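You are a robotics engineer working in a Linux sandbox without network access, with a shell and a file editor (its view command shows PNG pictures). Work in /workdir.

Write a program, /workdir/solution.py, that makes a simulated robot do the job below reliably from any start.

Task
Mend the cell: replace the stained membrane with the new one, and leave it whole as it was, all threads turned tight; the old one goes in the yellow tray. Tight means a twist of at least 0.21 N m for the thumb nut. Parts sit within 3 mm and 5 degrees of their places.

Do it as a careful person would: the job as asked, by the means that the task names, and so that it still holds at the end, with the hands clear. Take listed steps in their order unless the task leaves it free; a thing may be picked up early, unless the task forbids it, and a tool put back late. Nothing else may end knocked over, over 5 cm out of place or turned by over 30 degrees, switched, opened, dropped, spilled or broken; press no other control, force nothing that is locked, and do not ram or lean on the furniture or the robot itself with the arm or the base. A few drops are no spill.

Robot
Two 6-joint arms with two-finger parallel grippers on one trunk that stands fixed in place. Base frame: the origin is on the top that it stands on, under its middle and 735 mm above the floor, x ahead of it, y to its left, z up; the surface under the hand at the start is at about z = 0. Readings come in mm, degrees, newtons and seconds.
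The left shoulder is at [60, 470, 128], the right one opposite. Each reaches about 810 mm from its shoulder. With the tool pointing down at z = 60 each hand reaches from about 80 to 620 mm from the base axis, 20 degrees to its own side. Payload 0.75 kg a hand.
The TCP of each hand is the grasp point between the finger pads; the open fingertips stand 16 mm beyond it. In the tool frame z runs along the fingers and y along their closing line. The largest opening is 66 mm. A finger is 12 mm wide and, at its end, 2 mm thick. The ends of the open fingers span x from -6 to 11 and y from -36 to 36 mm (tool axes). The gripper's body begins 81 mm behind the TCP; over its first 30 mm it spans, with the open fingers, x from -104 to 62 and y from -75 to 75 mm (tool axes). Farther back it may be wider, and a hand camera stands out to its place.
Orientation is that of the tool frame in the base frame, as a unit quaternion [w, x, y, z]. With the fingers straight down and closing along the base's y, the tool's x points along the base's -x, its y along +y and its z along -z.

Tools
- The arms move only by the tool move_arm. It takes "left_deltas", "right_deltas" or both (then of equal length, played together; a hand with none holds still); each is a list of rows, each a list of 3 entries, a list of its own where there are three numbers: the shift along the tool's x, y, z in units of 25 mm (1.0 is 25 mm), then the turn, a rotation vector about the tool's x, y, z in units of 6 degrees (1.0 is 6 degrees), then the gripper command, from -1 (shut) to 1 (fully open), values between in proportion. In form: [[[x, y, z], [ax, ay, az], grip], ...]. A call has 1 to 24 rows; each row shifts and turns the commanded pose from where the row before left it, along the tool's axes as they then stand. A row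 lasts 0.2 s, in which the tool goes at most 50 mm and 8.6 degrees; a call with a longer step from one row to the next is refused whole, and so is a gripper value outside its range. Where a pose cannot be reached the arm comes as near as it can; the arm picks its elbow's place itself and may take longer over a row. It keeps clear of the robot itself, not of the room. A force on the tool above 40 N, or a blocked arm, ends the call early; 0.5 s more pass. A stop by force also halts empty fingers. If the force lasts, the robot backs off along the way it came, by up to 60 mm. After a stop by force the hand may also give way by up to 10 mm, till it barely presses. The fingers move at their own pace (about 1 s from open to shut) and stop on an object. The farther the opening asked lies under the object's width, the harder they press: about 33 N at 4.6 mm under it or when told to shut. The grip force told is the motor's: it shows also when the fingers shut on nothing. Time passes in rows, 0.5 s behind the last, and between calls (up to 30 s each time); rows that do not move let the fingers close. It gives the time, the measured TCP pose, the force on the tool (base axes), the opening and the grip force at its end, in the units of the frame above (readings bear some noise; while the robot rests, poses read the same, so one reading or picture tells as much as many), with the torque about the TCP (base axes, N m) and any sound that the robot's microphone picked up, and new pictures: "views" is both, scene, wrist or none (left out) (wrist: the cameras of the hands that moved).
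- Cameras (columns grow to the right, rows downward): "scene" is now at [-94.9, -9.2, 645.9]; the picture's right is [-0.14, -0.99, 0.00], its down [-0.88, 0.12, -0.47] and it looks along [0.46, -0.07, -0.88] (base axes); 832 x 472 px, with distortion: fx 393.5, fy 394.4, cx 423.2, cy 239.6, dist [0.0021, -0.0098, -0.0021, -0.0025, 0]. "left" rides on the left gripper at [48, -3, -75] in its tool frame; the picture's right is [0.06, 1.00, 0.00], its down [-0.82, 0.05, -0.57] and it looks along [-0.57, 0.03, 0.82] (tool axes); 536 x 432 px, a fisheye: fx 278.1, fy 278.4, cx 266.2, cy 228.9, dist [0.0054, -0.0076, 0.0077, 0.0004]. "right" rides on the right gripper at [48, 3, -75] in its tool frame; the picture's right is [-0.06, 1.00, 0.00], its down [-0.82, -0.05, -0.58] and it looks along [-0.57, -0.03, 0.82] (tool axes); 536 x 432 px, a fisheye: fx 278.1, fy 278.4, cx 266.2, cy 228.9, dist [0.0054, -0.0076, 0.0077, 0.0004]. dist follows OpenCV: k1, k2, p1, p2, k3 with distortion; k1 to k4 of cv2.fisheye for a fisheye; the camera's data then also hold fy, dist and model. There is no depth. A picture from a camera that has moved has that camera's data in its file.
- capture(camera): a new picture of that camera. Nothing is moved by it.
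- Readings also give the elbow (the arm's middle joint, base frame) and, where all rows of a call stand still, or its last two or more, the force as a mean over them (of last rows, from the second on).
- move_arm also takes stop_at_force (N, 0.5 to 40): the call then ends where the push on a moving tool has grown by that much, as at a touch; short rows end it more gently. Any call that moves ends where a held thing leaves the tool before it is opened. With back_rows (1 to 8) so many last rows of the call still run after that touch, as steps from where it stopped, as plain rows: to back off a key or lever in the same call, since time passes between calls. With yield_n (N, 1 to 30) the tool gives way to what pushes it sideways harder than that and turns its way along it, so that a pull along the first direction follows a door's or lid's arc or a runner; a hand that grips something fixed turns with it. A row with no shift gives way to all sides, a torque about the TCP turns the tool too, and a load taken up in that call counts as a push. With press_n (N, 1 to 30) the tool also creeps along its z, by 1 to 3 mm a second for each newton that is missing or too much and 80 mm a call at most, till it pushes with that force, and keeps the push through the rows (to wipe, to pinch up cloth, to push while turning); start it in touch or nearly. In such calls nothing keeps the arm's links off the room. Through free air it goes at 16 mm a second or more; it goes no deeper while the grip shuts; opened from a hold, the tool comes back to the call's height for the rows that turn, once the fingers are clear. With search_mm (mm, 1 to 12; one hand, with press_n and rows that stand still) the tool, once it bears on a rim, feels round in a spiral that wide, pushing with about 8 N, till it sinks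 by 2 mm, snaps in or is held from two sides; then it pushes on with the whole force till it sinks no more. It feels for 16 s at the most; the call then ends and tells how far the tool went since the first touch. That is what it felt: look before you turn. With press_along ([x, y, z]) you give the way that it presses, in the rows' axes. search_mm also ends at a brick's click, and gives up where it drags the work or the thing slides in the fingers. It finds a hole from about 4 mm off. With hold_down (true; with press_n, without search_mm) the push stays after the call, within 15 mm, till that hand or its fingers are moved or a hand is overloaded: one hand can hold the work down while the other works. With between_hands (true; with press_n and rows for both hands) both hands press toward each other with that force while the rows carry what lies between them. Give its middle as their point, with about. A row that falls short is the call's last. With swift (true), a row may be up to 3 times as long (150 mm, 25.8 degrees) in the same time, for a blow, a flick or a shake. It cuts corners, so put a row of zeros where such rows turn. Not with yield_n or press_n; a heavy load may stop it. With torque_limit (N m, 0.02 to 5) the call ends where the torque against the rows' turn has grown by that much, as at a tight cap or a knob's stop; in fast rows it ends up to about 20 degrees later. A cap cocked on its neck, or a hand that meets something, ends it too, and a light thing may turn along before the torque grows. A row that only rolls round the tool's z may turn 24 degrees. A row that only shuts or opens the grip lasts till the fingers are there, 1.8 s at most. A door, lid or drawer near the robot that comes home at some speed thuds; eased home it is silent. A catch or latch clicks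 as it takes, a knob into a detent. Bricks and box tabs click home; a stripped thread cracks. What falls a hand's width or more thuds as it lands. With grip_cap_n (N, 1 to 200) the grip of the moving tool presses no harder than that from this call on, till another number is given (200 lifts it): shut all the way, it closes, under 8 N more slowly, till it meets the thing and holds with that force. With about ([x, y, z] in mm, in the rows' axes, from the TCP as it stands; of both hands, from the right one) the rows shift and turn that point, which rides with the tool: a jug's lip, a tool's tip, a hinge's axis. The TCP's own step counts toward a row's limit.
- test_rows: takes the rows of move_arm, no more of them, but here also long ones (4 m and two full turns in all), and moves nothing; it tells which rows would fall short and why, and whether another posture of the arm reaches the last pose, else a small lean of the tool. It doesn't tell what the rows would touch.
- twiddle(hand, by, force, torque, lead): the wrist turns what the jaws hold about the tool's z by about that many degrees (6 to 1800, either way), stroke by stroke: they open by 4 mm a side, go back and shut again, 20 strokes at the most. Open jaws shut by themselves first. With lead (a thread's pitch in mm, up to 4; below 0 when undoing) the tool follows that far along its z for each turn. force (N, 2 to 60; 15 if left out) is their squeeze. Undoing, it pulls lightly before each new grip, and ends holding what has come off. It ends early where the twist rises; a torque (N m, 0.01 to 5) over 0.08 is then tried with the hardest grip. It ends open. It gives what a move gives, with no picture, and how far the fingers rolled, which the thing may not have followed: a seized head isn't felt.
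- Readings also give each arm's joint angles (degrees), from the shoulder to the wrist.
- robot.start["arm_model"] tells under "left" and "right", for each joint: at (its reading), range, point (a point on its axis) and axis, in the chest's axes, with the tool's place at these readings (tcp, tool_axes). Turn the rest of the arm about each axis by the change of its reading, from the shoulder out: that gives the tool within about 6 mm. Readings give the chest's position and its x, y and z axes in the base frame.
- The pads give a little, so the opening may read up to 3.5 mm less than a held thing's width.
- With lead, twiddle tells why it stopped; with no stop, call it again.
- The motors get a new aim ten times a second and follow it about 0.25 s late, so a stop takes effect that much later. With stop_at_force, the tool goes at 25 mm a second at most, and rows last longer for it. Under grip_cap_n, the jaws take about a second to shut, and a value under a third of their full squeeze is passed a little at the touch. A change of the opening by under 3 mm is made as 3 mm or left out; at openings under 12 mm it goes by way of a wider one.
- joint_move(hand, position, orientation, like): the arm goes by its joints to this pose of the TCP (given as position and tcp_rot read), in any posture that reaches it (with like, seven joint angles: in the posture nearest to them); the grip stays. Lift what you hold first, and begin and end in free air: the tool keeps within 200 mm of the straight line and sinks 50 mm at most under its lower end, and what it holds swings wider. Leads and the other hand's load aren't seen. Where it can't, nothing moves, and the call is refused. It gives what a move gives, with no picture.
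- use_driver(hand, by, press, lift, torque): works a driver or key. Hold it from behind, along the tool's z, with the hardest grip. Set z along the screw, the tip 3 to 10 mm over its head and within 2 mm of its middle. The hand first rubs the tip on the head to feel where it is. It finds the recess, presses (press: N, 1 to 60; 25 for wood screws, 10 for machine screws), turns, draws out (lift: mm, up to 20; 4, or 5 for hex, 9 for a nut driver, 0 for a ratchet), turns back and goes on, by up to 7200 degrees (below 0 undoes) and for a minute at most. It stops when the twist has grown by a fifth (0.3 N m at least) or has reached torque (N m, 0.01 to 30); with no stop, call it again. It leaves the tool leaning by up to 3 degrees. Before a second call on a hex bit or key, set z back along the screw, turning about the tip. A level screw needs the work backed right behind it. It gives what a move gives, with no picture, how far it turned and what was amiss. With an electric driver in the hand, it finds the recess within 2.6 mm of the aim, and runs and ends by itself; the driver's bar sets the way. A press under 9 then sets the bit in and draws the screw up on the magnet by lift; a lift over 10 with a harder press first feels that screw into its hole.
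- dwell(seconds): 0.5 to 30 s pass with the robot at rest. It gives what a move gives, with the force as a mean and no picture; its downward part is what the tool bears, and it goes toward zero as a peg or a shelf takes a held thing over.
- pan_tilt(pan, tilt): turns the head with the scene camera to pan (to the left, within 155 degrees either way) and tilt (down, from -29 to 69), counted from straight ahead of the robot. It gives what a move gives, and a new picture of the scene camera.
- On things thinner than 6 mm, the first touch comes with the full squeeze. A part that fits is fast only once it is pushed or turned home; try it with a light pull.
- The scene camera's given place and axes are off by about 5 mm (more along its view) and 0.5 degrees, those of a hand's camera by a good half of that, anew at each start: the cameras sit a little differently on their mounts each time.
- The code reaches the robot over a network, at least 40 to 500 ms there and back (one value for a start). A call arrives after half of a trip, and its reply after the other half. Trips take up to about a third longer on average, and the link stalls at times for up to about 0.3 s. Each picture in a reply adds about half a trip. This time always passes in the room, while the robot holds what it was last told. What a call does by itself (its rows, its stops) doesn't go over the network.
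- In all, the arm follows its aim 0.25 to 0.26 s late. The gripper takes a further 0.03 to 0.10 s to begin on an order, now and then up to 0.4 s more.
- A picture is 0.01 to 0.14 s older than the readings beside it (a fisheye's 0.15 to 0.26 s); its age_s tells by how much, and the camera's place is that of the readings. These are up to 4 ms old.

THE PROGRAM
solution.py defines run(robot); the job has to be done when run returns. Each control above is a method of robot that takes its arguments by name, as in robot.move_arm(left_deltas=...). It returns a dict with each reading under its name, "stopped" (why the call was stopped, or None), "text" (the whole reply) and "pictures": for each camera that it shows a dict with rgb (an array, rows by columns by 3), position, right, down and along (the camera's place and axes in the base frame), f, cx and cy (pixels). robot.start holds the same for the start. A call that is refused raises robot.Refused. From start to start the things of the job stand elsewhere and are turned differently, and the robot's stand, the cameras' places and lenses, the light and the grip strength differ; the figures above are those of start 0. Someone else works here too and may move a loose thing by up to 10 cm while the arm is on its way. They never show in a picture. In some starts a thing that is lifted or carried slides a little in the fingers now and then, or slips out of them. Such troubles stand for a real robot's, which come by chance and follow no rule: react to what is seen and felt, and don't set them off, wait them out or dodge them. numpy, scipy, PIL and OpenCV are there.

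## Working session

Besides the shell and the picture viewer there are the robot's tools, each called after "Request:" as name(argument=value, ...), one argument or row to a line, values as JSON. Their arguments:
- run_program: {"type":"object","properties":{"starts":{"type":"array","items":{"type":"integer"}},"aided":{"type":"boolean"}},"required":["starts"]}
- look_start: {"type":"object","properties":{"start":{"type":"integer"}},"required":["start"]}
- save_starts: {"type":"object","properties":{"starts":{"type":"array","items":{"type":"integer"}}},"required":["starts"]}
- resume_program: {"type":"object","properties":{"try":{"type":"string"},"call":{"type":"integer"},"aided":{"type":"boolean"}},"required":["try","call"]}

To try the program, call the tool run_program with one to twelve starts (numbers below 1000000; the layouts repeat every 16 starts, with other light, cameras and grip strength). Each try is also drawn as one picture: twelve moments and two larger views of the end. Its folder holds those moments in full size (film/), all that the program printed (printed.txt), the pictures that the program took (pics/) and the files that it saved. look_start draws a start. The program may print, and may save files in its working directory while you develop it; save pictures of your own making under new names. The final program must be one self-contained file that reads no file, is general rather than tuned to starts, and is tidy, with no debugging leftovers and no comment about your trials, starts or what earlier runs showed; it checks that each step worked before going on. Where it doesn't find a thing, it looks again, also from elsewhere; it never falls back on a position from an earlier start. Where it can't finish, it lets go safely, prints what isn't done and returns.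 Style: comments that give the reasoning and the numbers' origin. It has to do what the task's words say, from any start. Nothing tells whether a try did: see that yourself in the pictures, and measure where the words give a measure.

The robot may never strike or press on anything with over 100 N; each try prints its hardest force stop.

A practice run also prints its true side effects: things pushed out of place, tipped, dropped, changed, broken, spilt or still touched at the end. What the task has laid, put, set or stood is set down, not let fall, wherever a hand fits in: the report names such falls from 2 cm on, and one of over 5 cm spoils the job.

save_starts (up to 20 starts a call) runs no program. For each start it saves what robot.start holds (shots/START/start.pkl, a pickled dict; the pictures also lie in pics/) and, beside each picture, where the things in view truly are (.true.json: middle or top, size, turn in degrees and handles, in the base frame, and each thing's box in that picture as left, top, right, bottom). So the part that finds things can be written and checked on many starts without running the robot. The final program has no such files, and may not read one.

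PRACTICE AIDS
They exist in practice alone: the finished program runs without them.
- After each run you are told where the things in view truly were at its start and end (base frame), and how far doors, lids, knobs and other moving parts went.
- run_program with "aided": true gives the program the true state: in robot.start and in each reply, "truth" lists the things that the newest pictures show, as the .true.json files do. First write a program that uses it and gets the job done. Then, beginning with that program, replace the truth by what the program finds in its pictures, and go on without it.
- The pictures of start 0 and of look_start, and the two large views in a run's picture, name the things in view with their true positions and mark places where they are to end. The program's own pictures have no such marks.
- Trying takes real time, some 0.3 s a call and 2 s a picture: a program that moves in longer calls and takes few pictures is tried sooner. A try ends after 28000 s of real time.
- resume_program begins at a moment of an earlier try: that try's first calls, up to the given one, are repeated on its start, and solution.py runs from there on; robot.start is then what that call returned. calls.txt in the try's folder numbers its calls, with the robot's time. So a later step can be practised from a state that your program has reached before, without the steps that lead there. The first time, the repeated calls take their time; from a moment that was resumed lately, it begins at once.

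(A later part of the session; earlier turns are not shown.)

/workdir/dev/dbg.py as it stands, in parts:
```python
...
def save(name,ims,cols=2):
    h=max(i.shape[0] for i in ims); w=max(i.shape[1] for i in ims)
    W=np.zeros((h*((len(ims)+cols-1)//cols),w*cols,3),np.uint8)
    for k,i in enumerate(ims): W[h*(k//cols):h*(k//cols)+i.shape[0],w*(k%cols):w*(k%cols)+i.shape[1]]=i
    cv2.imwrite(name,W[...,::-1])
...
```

```bash
cd /workdir; ls runs/053_start1085 runs/053_start1085/film; ls runs/053_start1085/pics | sed -n 1,400p | tr '\n' ' ' | cut -c1-3000; sed -n 345,368p runs/053_start1085/calls.txt | cut -c1-200; cat dev/x11b.py
```

```text
runs/053_start1085:
calls.txt
ck_0.pkl
ck_1.pkl
ck_10.pkl
ck_11.pkl
ck_12.pkl
ck_13.pkl
ck_14.pkl
ck_15.pkl
ck_16.pkl
ck_17.pkl
ck_18.pkl
ck_2.pkl
ck_3.pkl
ck_4.pkl
ck_5.pkl
ck_6.pkl
ck_7.pkl
ck_8.pkl
ck_9.pkl
film
film.png
log.pkl
log.txt
pics
printed.txt
solution.py

runs/053_start1085/film:
00_0s.png
01_72s.png
02_124s.png
03_252s.png
04_423s.png
05_556s.png
06_695s.png
07_816s.png
08_1012s.png
09_1390s.png
10_1545s.png
11_1693s.png
000_left.json 000_left.png 000_right.json 000_right.png 000_scene.json 000_scene.png 004_scene.json 004_scene.png 005_scene.json 005_scene.png 006_scene.json 006_scene.png 007_scene.json 007_scene.png 009_left.json 009_left.png 010_left.json 010_left.png 013_left.json 013_left.png 015_left.json 015_left.png 018_left.json 018_left.png 020_left.json 020_left.png 024_right.json 024_right.png 025_right.json 025_right.png 028_right.json 028_right.png 030_right.json 030_right.png 033_right.json 033_right.png 035_right.json 035_right.png 039_left.json 039_left.png 103_left.json 103_left.png 104_scene.json 104_scene.png 106_left.json 106_left.png 117_left.json 117_left.png 120_right.json 120_right.png 171_right.json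 171_right.png 172_scene.json 172_scene.png 174_right.json 174_right.png 182_right.json 182_right.png 184_right.json 184_right.png 186_right.json 186_right.png 198_right.json 198_right.png 199_scene.json 199_scene.png 205_left.json 205_left.png 208_scene.json 208_scene.png 209_scene.json 209_scene.png 211_left.json 211_left.png 213_left.json 213_left.png 215_left.json 215_left.png 222_left.json 222_left.png 223_scene.json 223_scene.png 225_left.json 225_left.png 233_left.json 233_left.png 237_right.json 237_right.png 239_right.json 239_right.png 248_right.json 248_right.png 249_scene.json 249_scene.png 251_right.json 251_right.png 258_scene.json 258_scene.png 260_right.json 260_right.png 269_right.json 269_right.png 272_right.json 272_right.png 274_right.json 274_right.png 282_right.json 282_right.png 284_right.json 284_right.png 287_right.json 287_right.png 293_right.json 293_right.png 295_right.json 295_right.png 304_right.json 304_right.png 306_right.json 306_right.png 308_right.json 308_right.png 315_right.json 315_right.png 318_right.json 318_right.png 324_left.json 324_left.png 327_scene.json 327_scene.png 328_scene.json 328_scene.png 330_left.json 330_left.png 332_left.json 332_left.png 334_left.json 334_left.png 345_left.json 345_left.png 347_left.json 347_left.png 349_left.json 349_left.png 358_left.json 358_left.png 362_right.json 362_right.png 364_right.json 364_right.png 374_right.json 374_right.png 377_scene.json 377_scene.png 379_right.json 379_right.png 381_right.json 381_right.png 390_right.json 390_right.png 393_left.json 393_left.png 395_left.json 395_left.png 397_left.json 397_left.png 407_left.json 407_left.png 409_left.json 409_left.png 413_left.json 413_left.png 416_scene.json 416_scene.png 417_scene.json 417_scene.png 419_left.json 419_left.png 421_left.json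 421_left.png 423_left.json 423_left.png 425_left.json 425_left.png 427_left.json 427_left.png 429_left.json 429_left.png 441_left.json 441_left.png 443_left.json 443_left.png 447_left.json 447_left.png 461_left.json 461_left.png 464_right.json 464_right.png 466_right.json 466_right.png 468_right.json 468_right.png 480_right.json 480_right.png 482_right.json 482_right.png 485_right.json 485_right.png 502_right.json 502_right.png 504_right.json 504_right.png 506_right.
345 754.2 s move_arm
346 756.5 s move_arm
347 756.6 s capture
348 760.0 s move_arm
349 763.2 s move_arm
350 763.3 s capture
351 768.2 s move_arm
352 768.3 s capture
353 770.4 s move_arm
354 770.5 s capture
355 772.1 s move_arm
356 775.2 s move_arm
357 778.2 s move_arm
358 781.3 s move_arm
359 787.2 s move_arm
360 788.4 s move_arm
361 792.1 s move_arm
362 793.5 s move_arm
363 793.7 s capture
364 798.8 s move_arm
365 798.9 s capture
366 800.7 s move_arm
367 803.4 s move_arm
368 804.9 s move_arm
# recovery practice: the fingers let a plate go at a random moment of a level carry
DROPS=dict(rng=None,n=0,step=None)
@patch(Arm,'play')
def _(f,s,poses,**k):
    if DROPS['rng'] is None:
        DROPS['rng']=np.random.default_rng(globals().get('SEED',0)+int(np.asarray(s.robot.start['pictures']['scene']['rgb'])[::40,::40].sum() if 'scene' in s.robot.start.get('pictures',{}) else 0))
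        if 'scene' in s.robot.start.get('pictures',{}) and abs(s.robot.start['pictures']['scene']['f']-362.4)<0.06: DROPS['n']=99
    rng=DROPS['rng']
    if s.held is not None and not s.held.round and DROPS['n']<globals().get('MOST',4) and DROPS['step']!=STATE.get('k') and len(poses)>2:
        P=np.array([s.command[:3,3]]+[T[:3,3] for T in poses]); d=np.linalg.norm(np.diff(P[:,:2],axis=0),axis=1)
        rows=np.nonzero(d>12)[0]
        if len(rows)>2 and rng.random()<globals().get('RATE',0.4):
            r=int(rng.choice(rows[1:])); DROPS['n']+=1; DROPS['step']=STATE.get('k')
            r=min(r,21)
            rowsl=[]
            for i,T in enumerate(poses[:r+2]+[poses[:r+2][-1]]):
                g=gap(s.command,T); s.command=T
                if i>=r: s.set_jaws(min(66,s.held.width+12))
                rowsl.append([list(g[:3]/25),list(np.degrees(g[3:])/6),s.grip])
            rep=s.robot.move_arm(**{s.side+'_deltas':rowsl}); s.read(rep)
            if rep['stopped']: s.command=s.reading
            raise Trouble('LET GO %s %s'%(s.held.name,s.held_pose()[:2,3].round()))
    return f(s,poses,**k)
```

```bash
cd /workdir; python3 - <<'E'
from PIL import Image
ims=[Image.open(f'runs/053_start1085/pics/{n}_left.png') for n in (393,395,397,407,409,413)]
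W=Image.new('RGB',(536*3,432*2))
for i,m in enumerate(ims): W.paste(m,(536*(i%3),432*(i//3)))
W.save('dev/m.png')
E
```

```text
(no output)
```

View /workdir/dev/m.png

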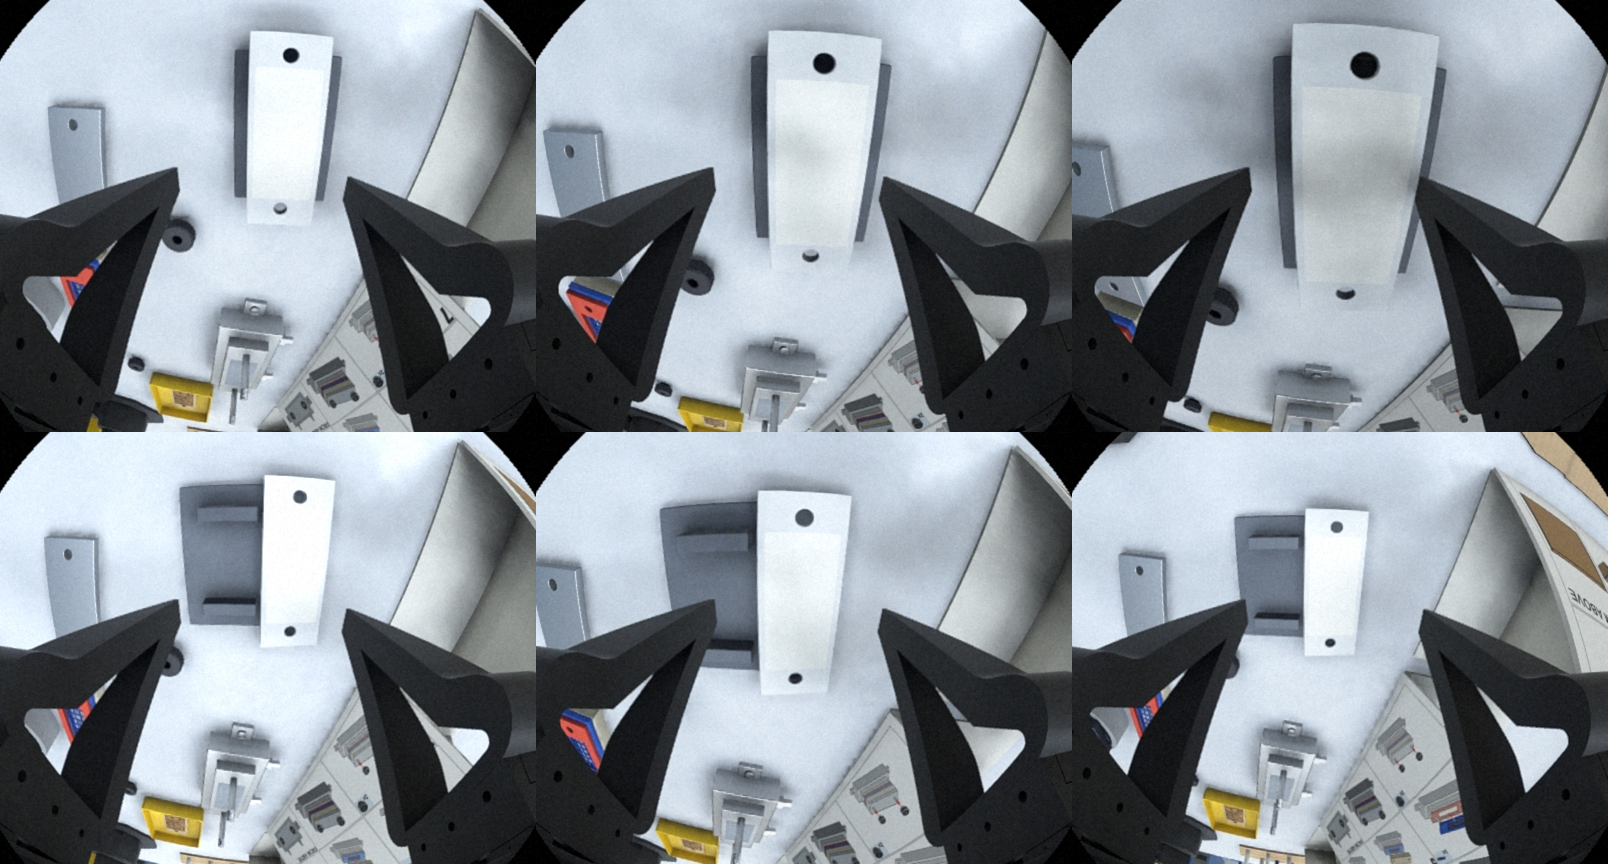

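```bash
cd /workdir; cat src/40_arm.py
```

```text
# ---------------------------------------------------------------- arms

JOINTS = [0, 1, 3, 4, 5, 6]  # the third of the seven listed joints is a dummy
TIP = 15.5                   # the fingertips' ends beyond the TCP
TIP_X = 3.0                  # their middle along the tool's x (they span -1 to 7)
ROLL = 165                   # the wrist rolls 175 degrees either way
REACH = 560                  # from the shoulder, with the tool upright and the elbow still well bent
FRICTION = np.radians([0.4, 0.9, -0.9, 0.4, 0.4, 0.5])  # each joint sticks within this of its aim


def finger_points(opening, side):
    """Tool-frame ends of a fingertip's three outline edges (end, back, belly), as its camera sees them."""
    P = np.array([[7.14, -0.18, 15.4], [-1.11, -0.24, 15.27], [8.76, 1.96, 14.75],
                  [11.54, 7.37, 1.43], [-14.79, 3.54, -22.44]])
    P[:, 1] = side * (P[:, 1] + opening / 2)
    return P


def finger_shape(opening):
    shape = Shape()
    for side in (-1, 1):
        a, b, c, d, e = finger_points(opening, side)
        shape.line(0.85 * a + 0.15 * b, 0.15 * a + 0.85 * b, 0.9)
        shape.line(0.85 * c + 0.15 * d, d, 1.5)
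        shape.line(0.95 * b + 0.05 * e, e, 4.5)
    return shape


def hand_points(opening):
    """Tool-frame points on the fingers, which taper by about 20 degrees all round, and under the gripper's body."""
    fingers = [[x, side * (opening / 2 + out), TIP - up] for up in range(0, 96, 5) for side in (-1, 1)
               for out in (0, 2 + 0.38 * up) for x in np.linspace(-2 - 0.36 * up, 8 + 0.3 * up, 3 + up // 12)]
    body = grid(np.linspace(-104, 62, 20), np.linspace(-75, 75, 17), -81)
    return np.vstack([fingers, body[np.abs(body[:, :2]).min(1) < 40]])  # it is a cross


class Trouble(Exception):
    """A step did not work."""


class Chain:
    """An arm's kinematics, from the arm_model of the start."""

    def __init__(self, model, chest):
        self.q0 = np.radians(model['at'])[JOINTS]
        self.axes = np.array(model['axis'], float)[JOINTS]
        self.axes /= np.linalg.norm(self.axes, axis=1)[:, None]
        self.points = app(chest, model['point'])[JOINTS]
        self.axes = self.axes @ chest[:3, :3].T
        self.T0 = chest @ pose(orthonormal(np.array(model['tool_axes']).T), model['tcp'])

    def forward(self, q):
        """The tool's pose, its Jacobian and the joints' places."""
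        M, axes, points = np.eye(4), [], []
        for R, axis, point in zip(rot(self.axes * (q - self.q0)[:, None]), self.axes, self.points):
            axes.append(M[:3, :3] @ axis)
            points.append(app(M, point))
            M = M @ pose(R, point - R @ point)
        T, axes, points = M @ self.T0, np.array(axes), np.array(points)
        return T, np.vstack([np.cross(axes, T[:3, 3] - points).T, axes.T]), points

    def inverse(self, T, q):
        for _ in range(40):
            F, J, _ = self.forward(q)
            error = np.r_[T[:3, 3] - F[:3, 3], rotvec(T[:3, :3] @ F[:3, :3].T)]
            step = np.linalg.lstsq(J, error, rcond=1e-6)[0]
            q = q + step * min(1, 0.4 / (np.abs(step).max() + 1e-12))
            if np.abs(step).max() < 1e-5:
                break
        return q


class Calibration:
    """A Kalman filter over what the readings leave out, and over the cell's place.

    For each arm: 6 joint zeros, the sag of shoulder and elbow, a shift of the whole arm and a
    turn of the camera on its mount. Then the cell's x, y and yaw.
    """
    PER_ARM = 14

    def __init__(self):
        arm = np.r_[np.radians([1.5, 2.5, 2.5, 3, 3, 2, 1, 1.5]), 3, 3, 3, np.radians([0.25] * 3)]
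        self.x = np.zeros(2 * self.PER_ARM + 3)
        self.cov = np.diag(np.r_[arm, arm, 8, 8, 1.5] ** 2)

    def cell(self, x=None):
        cx, cy, yaw = (self.x if x is None else x)[-3:]
        return flat(cx, cy, 0, yaw)

    def jacobian(self, predict):
        C = predict(self.x)
        return C, np.stack([gap(C, predict(self.x + e * 1e-5)) * 1e5 for e in np.eye(len(self.x))], 1)

    def update(self, J, prior, change, posterior):
        """Takes in that a pose with this Jacobian and prior covariance was found to differ by change."""
        gain = self.cov @ J.T @ np.linalg.inv(prior)
        self.x = self.x + gain @ change
        self.cov = self.cov - gain @ (prior - posterior) @ gain.T


class Arm:
    """One arm, moved in true base coordinates."""
    MOST_TRIM = spread(8, 15, 2.5, 2.5)  # a third more than sag and friction come to

    def __init__(self, robot, side, calibration):
        self.robot, self.side, self.cal = robot, side, calibration
        self.sign = 1 if side == 'left' else -1
        self.own = slice(0, Calibration.PER_ARM) if side == 'left' else slice(Calibration.PER_ARM, -3)
        start = robot.start
        self.chain = Chain(start['arm_model'][side], pose(np.array(start['chest axes']).T, start['chest position']))
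        self.shoulder = self.chain.points[1]
        self.read(start)
        self.command = self.reading
        self.grip = 1.0
        self.mounted = False
        self.held, self.hold = None, None  # the thing in the fingers, and its pose in the tool's frame
        self.trim = np.array([0, 0, 3.0, 0, 0, 0])  # added to each aim, against the sag
        self.mount = inv(self.reading) @ View(start['pictures'][side]).T
        # The readings' error about the TCP is some millimetres only, which ties the joint zeros together.
        _, J = self.cal.jacobian(self.where)
        prior = J[:3] @ self.cal.cov @ J[:3].T
        self.cal.update(J[:3], prior, np.zeros(3), np.linalg.inv(np.linalg.inv(prior) + np.eye(3) / 6 ** 2))

    def read(self, reply):
        w, x, y, z = reply[self.side + '_tcp_rot']
        self.reading = pose(Rotation.from_quat([x, y, z, w]).as_matrix(), reply[self.side + '_position'])
        self.q = self.chain.inverse(self.reading, np.radians(reply[self.side + '_joint angles'])[JOINTS])
        self.opening = reply[self.side + '_opening']
        self.moment = np.array(reply[self.side + '_moment'])

    # ---- between readings and the true pose

    def true_pose(self, q, x):
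        x = x[self.own]
        reach = np.linalg.norm((self.chain.forward(q)[2] - self.shoulder)[:, :2], axis=1)
        sag = np.array([0, x[6] * reach[4] / 500, x[7] * (reach[4] - reach[2]) / 300, 0, 0, 0])
        return shift(*x[8:11]) @ self.chain.forward(q + x[:6] + sag)[0]

    def where(self, x=None):
        return self.true_pose(self.q, self.cal.x if x is None else x)

    def camera(self, x=None):
        """The camera's pose in the tool's frame; the turn is about the fingertips, which are seen."""
        x = (self.cal.x if x is None else x)[self.own]
        return shift(z=TIP) @ pose(rot(x[11:14])) @ shift(z=-TIP) @ self.mount

    def aim(self, T):
        """The command that brings the tool to the true pose T."""
        T = pose(rot(self.trim[3:]) @ T[:3, :3], T[:3, 3] + self.trim[:3])
        goal = self.chain.inverse(T, self.q)
        q = goal
        for _ in range(3):
            q = q + goal - self.chain.inverse(self.true_pose(q, self.cal.x), goal)
        return self.chain.forward(q)[0]

    def distance(self, T):
        return np.linalg.norm(T[:2, 3] - self.shoulder[:2])

    def facing(self, T):
        """T, or T turned half round: whichever has its x, the camera's side, towards this arm."""
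        way = (self.shoulder[:2] - T[:2, 3]) / self.distance(T) + [0, self.sign]
        return T if T[:2, 0] @ way >= 0 else T @ turn('z', 180)

    def links(self):
        """Corners of boxes round the upper arm, the forearm and the hand with its load."""
        joints = self.chain.forward(self.q)[2]
        cube = block(90, 90, -45, 45)
        hand = app(self.where(), np.vstack([block(210, 160, -200, -60), block(150, 80, 0, 30)]))
        return [np.vstack([joints[a] + cube, joints[b] + cube]) for a, b in ((1, 2), (2, 4))] + [hand]

    def held_pose(self):
        return self.where() @ self.hold

    def placing(self, T):
        """The tool's pose that has the held thing at T."""
        return T @ inv(self.hold)

    # ---- motion

    def rows(self, poses):
        steps = [gap(A, B) for A, B in zip([self.command] + poses, poses)]
        return {self.side + '_deltas': [[list(d[:3] / 25), list(np.degrees(d[3:]) / 6), self.grip] for d in steps]}

    def reaches(self, *stations):
        error = inv(self.where()) @ self.command
        return 'fall short' not in self.robot.test_rows(**self.rows([T @ error for T in stations]))['text']

    def play(self, poses, **options):
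        """Commands these poses, one a row. Returns why it stopped, or None."""
        for first in range(0, len(poses), 24):
            some = poses[first:first + 24]
            reply = self.robot.move_arm(**self.rows(some), **options)
            self.command = some[-1]
            self.read(reply)
            if reply['stopped']:
                self.command = self.reading
                if 'torque' not in reply['stopped']:
                    raise Trouble(reply['stopped'])
                return reply['stopped']
            if 'out of reach' in reply['text']:  # the command then stays where the arm has got to
                self.command = self.reading @ self.sag()
                raise Trouble('the %s hand does not reach that pose' % self.side)

    @staticmethod
    def between(A, B, step):
        d = gap(A, B)
        n = int(np.ceil(max(1e-6, np.linalg.norm(d[:3]) / step, np.degrees(np.linalg.norm(d[3:])) / 7)))
        return [nudge(A, d * (k + 1) / n) for k in range(n)]

    def past_friction(self, goal, before):
        """The command that makes each joint that comes from before stop at the goal, not short of it."""
        q = self.chain.inverse(goal, self.q)
        way = q - self.chain.inverse(before, self.q)
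        return self.chain.forward(q + 0.85 * np.abs(FRICTION) * np.clip(way / np.radians(0.6), -1, 1))[0]

    def go(self, *stations, step=30, rest=0):
        """Straight through these true poses."""
        poses, before = [self.command], self.reading
        for T in stations:
            goal = self.aim(T)
            poses += self.between(poses[-1], self.past_friction(goal, before @ self.sag()), step)
            before = goal @ inv(self.sag())
        self.play(poses[1:] + poses[-1:] * rest)

    def sag(self):
        """From the pose as read to the command that would hold it there, in the tool's frame."""
        return inv(self.reading) @ pose(rot(self.trim[3:]) @ self.reading[:3, :3], self.reading[:3, 3] + self.trim[:3])

    def roll_at(self):
        """The last joint's angle about the tool's z."""
        return np.degrees(self.q[5]) * np.sign(self.chain.axes[5] @ self.chain.T0[:3, 2])

    def winds_up(self, T):
        """Whether the short way round to T is in doubt, or would cross the wrist's stop."""
        q = self.q
        for P in self.between(self.where(), T, 50):
            q = self.chain.inverse(P, q)
        return max(abs(q[5]), np.linalg.norm(gap(self.where(), T)[3:])) > np.radians(ROLL)

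    def roll(self, degrees, step=23, rise=0.0, rest=0, **options):
        """Rolls the wrist; above 0 is clockwise from above."""
        n = max(1, int(np.ceil(abs(degrees) / step)))
        poses = [shift(z=rise * k / n) @ self.command @ turn('z', degrees * k / n) for k in range(1, n + 1)]
        return self.play(poses + poses[-1:] * rest, **options)

    def roll_to(self, angle, **options):
        return self.roll(angle - self.roll_at(), **options)

    def rise(self, mm):
        """Moves the command straight up. Returns how far the tool has followed."""
        z = self.where()[2, 3]
        self.play(self.between(self.command, shift(z=mm) @ self.command, 10))
        return self.where()[2, 3] - z

    def wiggle(self, centre, size):
        """A dying swing of the aim, which leaves each joint in the middle of its friction."""
        q = self.chain.inverse(centre, self.q)
        swings = np.linspace(size, 0.7, 9) * (-1.0) ** np.arange(9)
        return [self.chain.forward(q + a * FRICTION)[0] for a in np.r_[swings, -0.35, 0]]

    def error(self, T):
        """The shift and turn, in base axes, from where the tool is to T."""
        now = self.where()
        return np.r_[T[:3, 3] - now[:3, 3], rotvec(T[:3, :3] @ now[:3, :3].T)]

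    def held_up(self, T):
        """Whether the tool has stayed above its aim for T by more than friction accounts for."""
        return self.error(T)[2] + self.trim[2] < -10

    def settle(self, T, across=1.0, along=1.5, tries=6):
        """Goes to T and corrects until the readings agree, sideways and in height. Tells whether they do."""
        trim = self.trim
        for k in range(tries):
            self.shake_to(T)
            error = self.error(T)
            # A turn counts by what it comes to at a plate's holes.
            if np.hypot(*error[:2]) + STUD_U * abs(error[5]) < across and abs(error[2]) < along:
                return True
            if self.held_up(T):
                break
            self.correct(error * (0.9 if k == 0 else 0.55))
        if np.abs(error[:3]).max() > 4:  # it is held up, which says nothing about the sag
            self.trim = trim
        return False

    def correct(self, error):
        self.trim = np.clip(self.trim + error, -self.MOST_TRIM, self.MOST_TRIM)

    def shake_to(self, T, size=1.4):
        """Goes to T once, as near as what the tool touches lets it."""
        goal = self.aim(T)
        self.play(self.between(self.command, goal, 10) + self.wiggle(goal, size))

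    def set_jaws(self, opening):
        """For the moves to come."""
        self.grip = float(np.clip(opening / 33 - 1, -1, 1))

    def jaws(self, opening):
        self.set_jaws(opening)
        self.play([self.command] * 2)

    def grips(self, thing):
        return -3.5 < self.opening - thing.width < 0.6  # the pads give by up to 3.5 mm

    # ---- sight

    def eye(self):
        return self.where() @ self.camera()

    def picture(self):
        view = View(self.robot.capture(camera=self.side)['pictures'][self.side])
        rows, cols = np.indices((view.h, view.w))
        view.blind = np.hypot(cols - view.c[0], rows - view.c[1]) > 285  # the fisheye's rim
        for side in (-1, 1):
            a, b, c, d, e = finger_points(self.opening, side)
            outline = [a, c, c + 2 * (d - c), [14, side * 120, -20], [-20, side * 120, -70], b + 2.2 * (e - b), b]
            view.blind |= view.cover(app(inv(self.camera()), outline))
        return view

    def find_mount(self):
        """Places the camera by the fingertips in its picture."""
        view = View(self.robot.capture(camera=self.side)['pictures'][self.side])
        found = fit(view, finger_shape(self.opening), inv(self.mount), np.diag(spread(3, 3, 0.25, 0.25) ** 2))
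        if found.quality > 0.7:
            self.mount = inv(found.C)
        return found.quality > 0.7

    def look(self, view, shape, T, doubt, near=None, least=0.4):
        """The true pose of a thing believed at T, or None. T may be a function of the filter's state."""
        place = T if callable(T) else lambda x: T
        C0, J = self.cal.jacobian(lambda x: inv(self.where(x) @ self.camera(x)) @ place(x))
        # What the filter's model leaves over is about 0.3 mm and 0.1 degrees.
        prior = J @ self.cal.cov @ J.T + np.diag(doubt ** 2 + spread(0.3, 0.3, 0.1, 0.1) ** 2)
        start = C0 if np.diag(prior)[:3].max() < 0.7 ** 2 else None
        if near is not None:
            start = search(view, shape, inv(self.eye()) @ near, np.diag(spread(1.5, 3, 2, 1) ** 2))
        found = fit(view, shape, C0, prior, start)
        change = gap(C0, found.C)
        if found.quality < least or found.count < 10 or change @ np.linalg.solve(prior, change) > 40:
            return None
        self.cal.update(J, prior, change, found.cov)
        return self.eye() @ found.C
```

```bash
cd /workdir; grep -n -B14 -A8 "do not get down beside the clamp" runs/053_start1077/log.txt | cut -c1-200 | head -60; cat dev/xm.py; cat dev/xcommon.py | head -120
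```

```text
112-[135 281]   rise 12.0 -> 10.4
113-[136 283]   roll 139 -> -26.6 at [260.9 -68.7 139.2] F [ 0.1  0.9 -4.2] Mz 0.08 open 26.7
114-[137 283]   measure second thumb nut OK q 0.69 m 0.00 [ 0.9  0.1 -4. ] [-0.2 -0.8 -0. ] at [260.9 -70.3 113.3] true [260.0, -69.0] z112.0 yaw -91.0 tilt 0
115-[138 283]   room second thumb nut [158. -98.] 90
116-[140 287]   measure second thumb nut OK q 0.73 m 0.00 [-0.1 -0.  -0.4] [-0.2 -0.5 -0. ] at [ 159.2 -102.4   30.6] true [159.0, -102.0] z29.0 yaw -91.0 tilt 1
117-[144 298]   settle True 3 err [ 0.6 -0.4  0.5] [ 0.1  0.  -0.1] trim [-1.8  1.7  1.7] [0.6 0.4 0.3]
118-[146 304]   lower 2 [-2.8  0.4  2.1] [0.2 0.7 0.3] F [ 0.  -1.3  2.4]
119-[148 306]   jaws 38 -> 37.8 0.1 at [158.1 -95.3  28.5] F [ 2.   3.2 -1. ] Mz 0.06
120-[150 309]   look thing OK q 0.81 n 50 chi 1 [-0.4  0.7  0.8] [ 0. -0.  0.] [159.  -95.1   0.2]
121-[150 309] STEP 3 take off the clamp plate
122-[152 312]   look cell OK q 0.76 n 172 chi 0 [ 0.1  0.  -0. ] [-0.  0.  0.] [261.1 -15.5  -0. ]
123-[154 314]   look cell OK q 0.76 n 132 chi 1 [ 0.2  0.1 -0.1] [-0.  -0.1 -0. ] [261.1 -15.3  -0.1]
124-[155 318]   settle True 1 err [0.8 0.1 2.1] [ 0.4 -0.3 -0.1] trim [-1.8  1.7  1.7] [0.6 0.4 0.3]
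125-[163 341]   settle False 7 err [-0.5 -1.3 -2.6] [-0.5  0.2  0. ] trim [-0.8  1.1  3.8] [0.7 0.1 0.2]
126:[163 341] PRINT Trouble while trying to take off the clamp plate: the fingers do not get down beside the clamp plate.
127-[163 341] RECOVER after 
128-[164 342]   jaws 66 -> 65.7 0.0 at [261.7 -17.3  97.6] F [ 1.5  4.8 -0.1] Mz -0.05
129-[167 346]   look cell OK q 0.77 n 172 chi 1 [0.3 0.1 0.2] [0.  0.1 0. ] [261.1 -15.3   0.1]
130-[169 349]   look cell OK q 0.78 n 133 chi 2 [-0.1  0.   0.4] [-0.  -0.1 -0. ] [261.1 -15.6   0.3]
131-[170 352]   settle True 1 err [-0.6 -0.7 -0.5] [ 0.   0.1 -0.1] trim [-0.8  1.1  3.8] [0.7 0.1 0.2]
132-[172 357]   settle True 1 err [0.  0.5 0. ] [ 0.2 -0.   0. ] trim [-0.8  1.1  3.8] [0.7 0.1 0.2]
133-[173 358]   jaws 0 -> 55.5 32.9 at [261.3 -18.9  96.5] F [-2.1 -5.8 -0.2] Mz -0.06
134-[175 360]   measure clamp plate OK q 0.81 m 0.00 [-0.1 -0.   1.7] [-0.7 -0.1  0.1] at [261.7 -14.9 111.9] true [261.0, -14.0] z111.0 yaw -90.0 tilt 0
MOST=4; RATE=0.22; SEED=5
_hil=how_it_lies
def how_it_lies(*a):
    r=_hil(*a); say('    lies %.1f'%r[0],desc(r[1]),r[2],truth_of('thumb nut',r[1])); return r
@patch(_Job,'turn_over')
def _(f,s,arm,thing,S):
    say('  turn_over',thing.tip,desc(thing.T),'to',S[:2,3]); f(s,arm,thing,S)
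@patch(_Job,'drag')
def _(f,s,arm,thing):
    p=thing.T[:3,3].round(); t=tilt_of(thing.T); r='?'
    try: r=f(s,arm,thing); return r
    finally: print('drag',r,s.at_work.side[0] if s.at_work else '',p,'tilt %.0f'%t,'->',thing.T[:2,3].round())
@patch(_Job,'press_pose')
def _(f,s,arm,thing,move,o):
    G=f(s,arm,thing,move,o); say('  press',None if G is None else desc(G),'move',(move@thing.T-thing.T)[:2,3],round(yaw_of(move))); return G
@patch(_Job,'ranked_grips')
def _(f,s,arm,thing):
    r=f(s,arm,thing); say('  grips',[(int(d),round((inv(arm.facing(thing.T))@g[0])[0,3]),g[1]) for d,g in r[:3]]); return r
@patch(_Job,'shut_on')
def _(f,s,arm,thing,G,regrips=2):
    if regrips<2: print('regrip',thing.name)
    if not thing.flat: print('leaning grip',thing.T[:3,3].round(),'tilt %.0f'%tilt_of(thing.T))
    f(s,arm,thing,G,regrips)
def print(*a):
    say('PRINT',*a); t=' '.join(str(x) for x in a).replace('Trouble while trying to ','').replace(' (the readings are from after the stop)','').replace('; the commanded pose is now the measured one','')
    _print('[%d] s%s %s'%(STATE['calls'],STATE.get('k'),t.split(': ',1)[-1][:70]))
```

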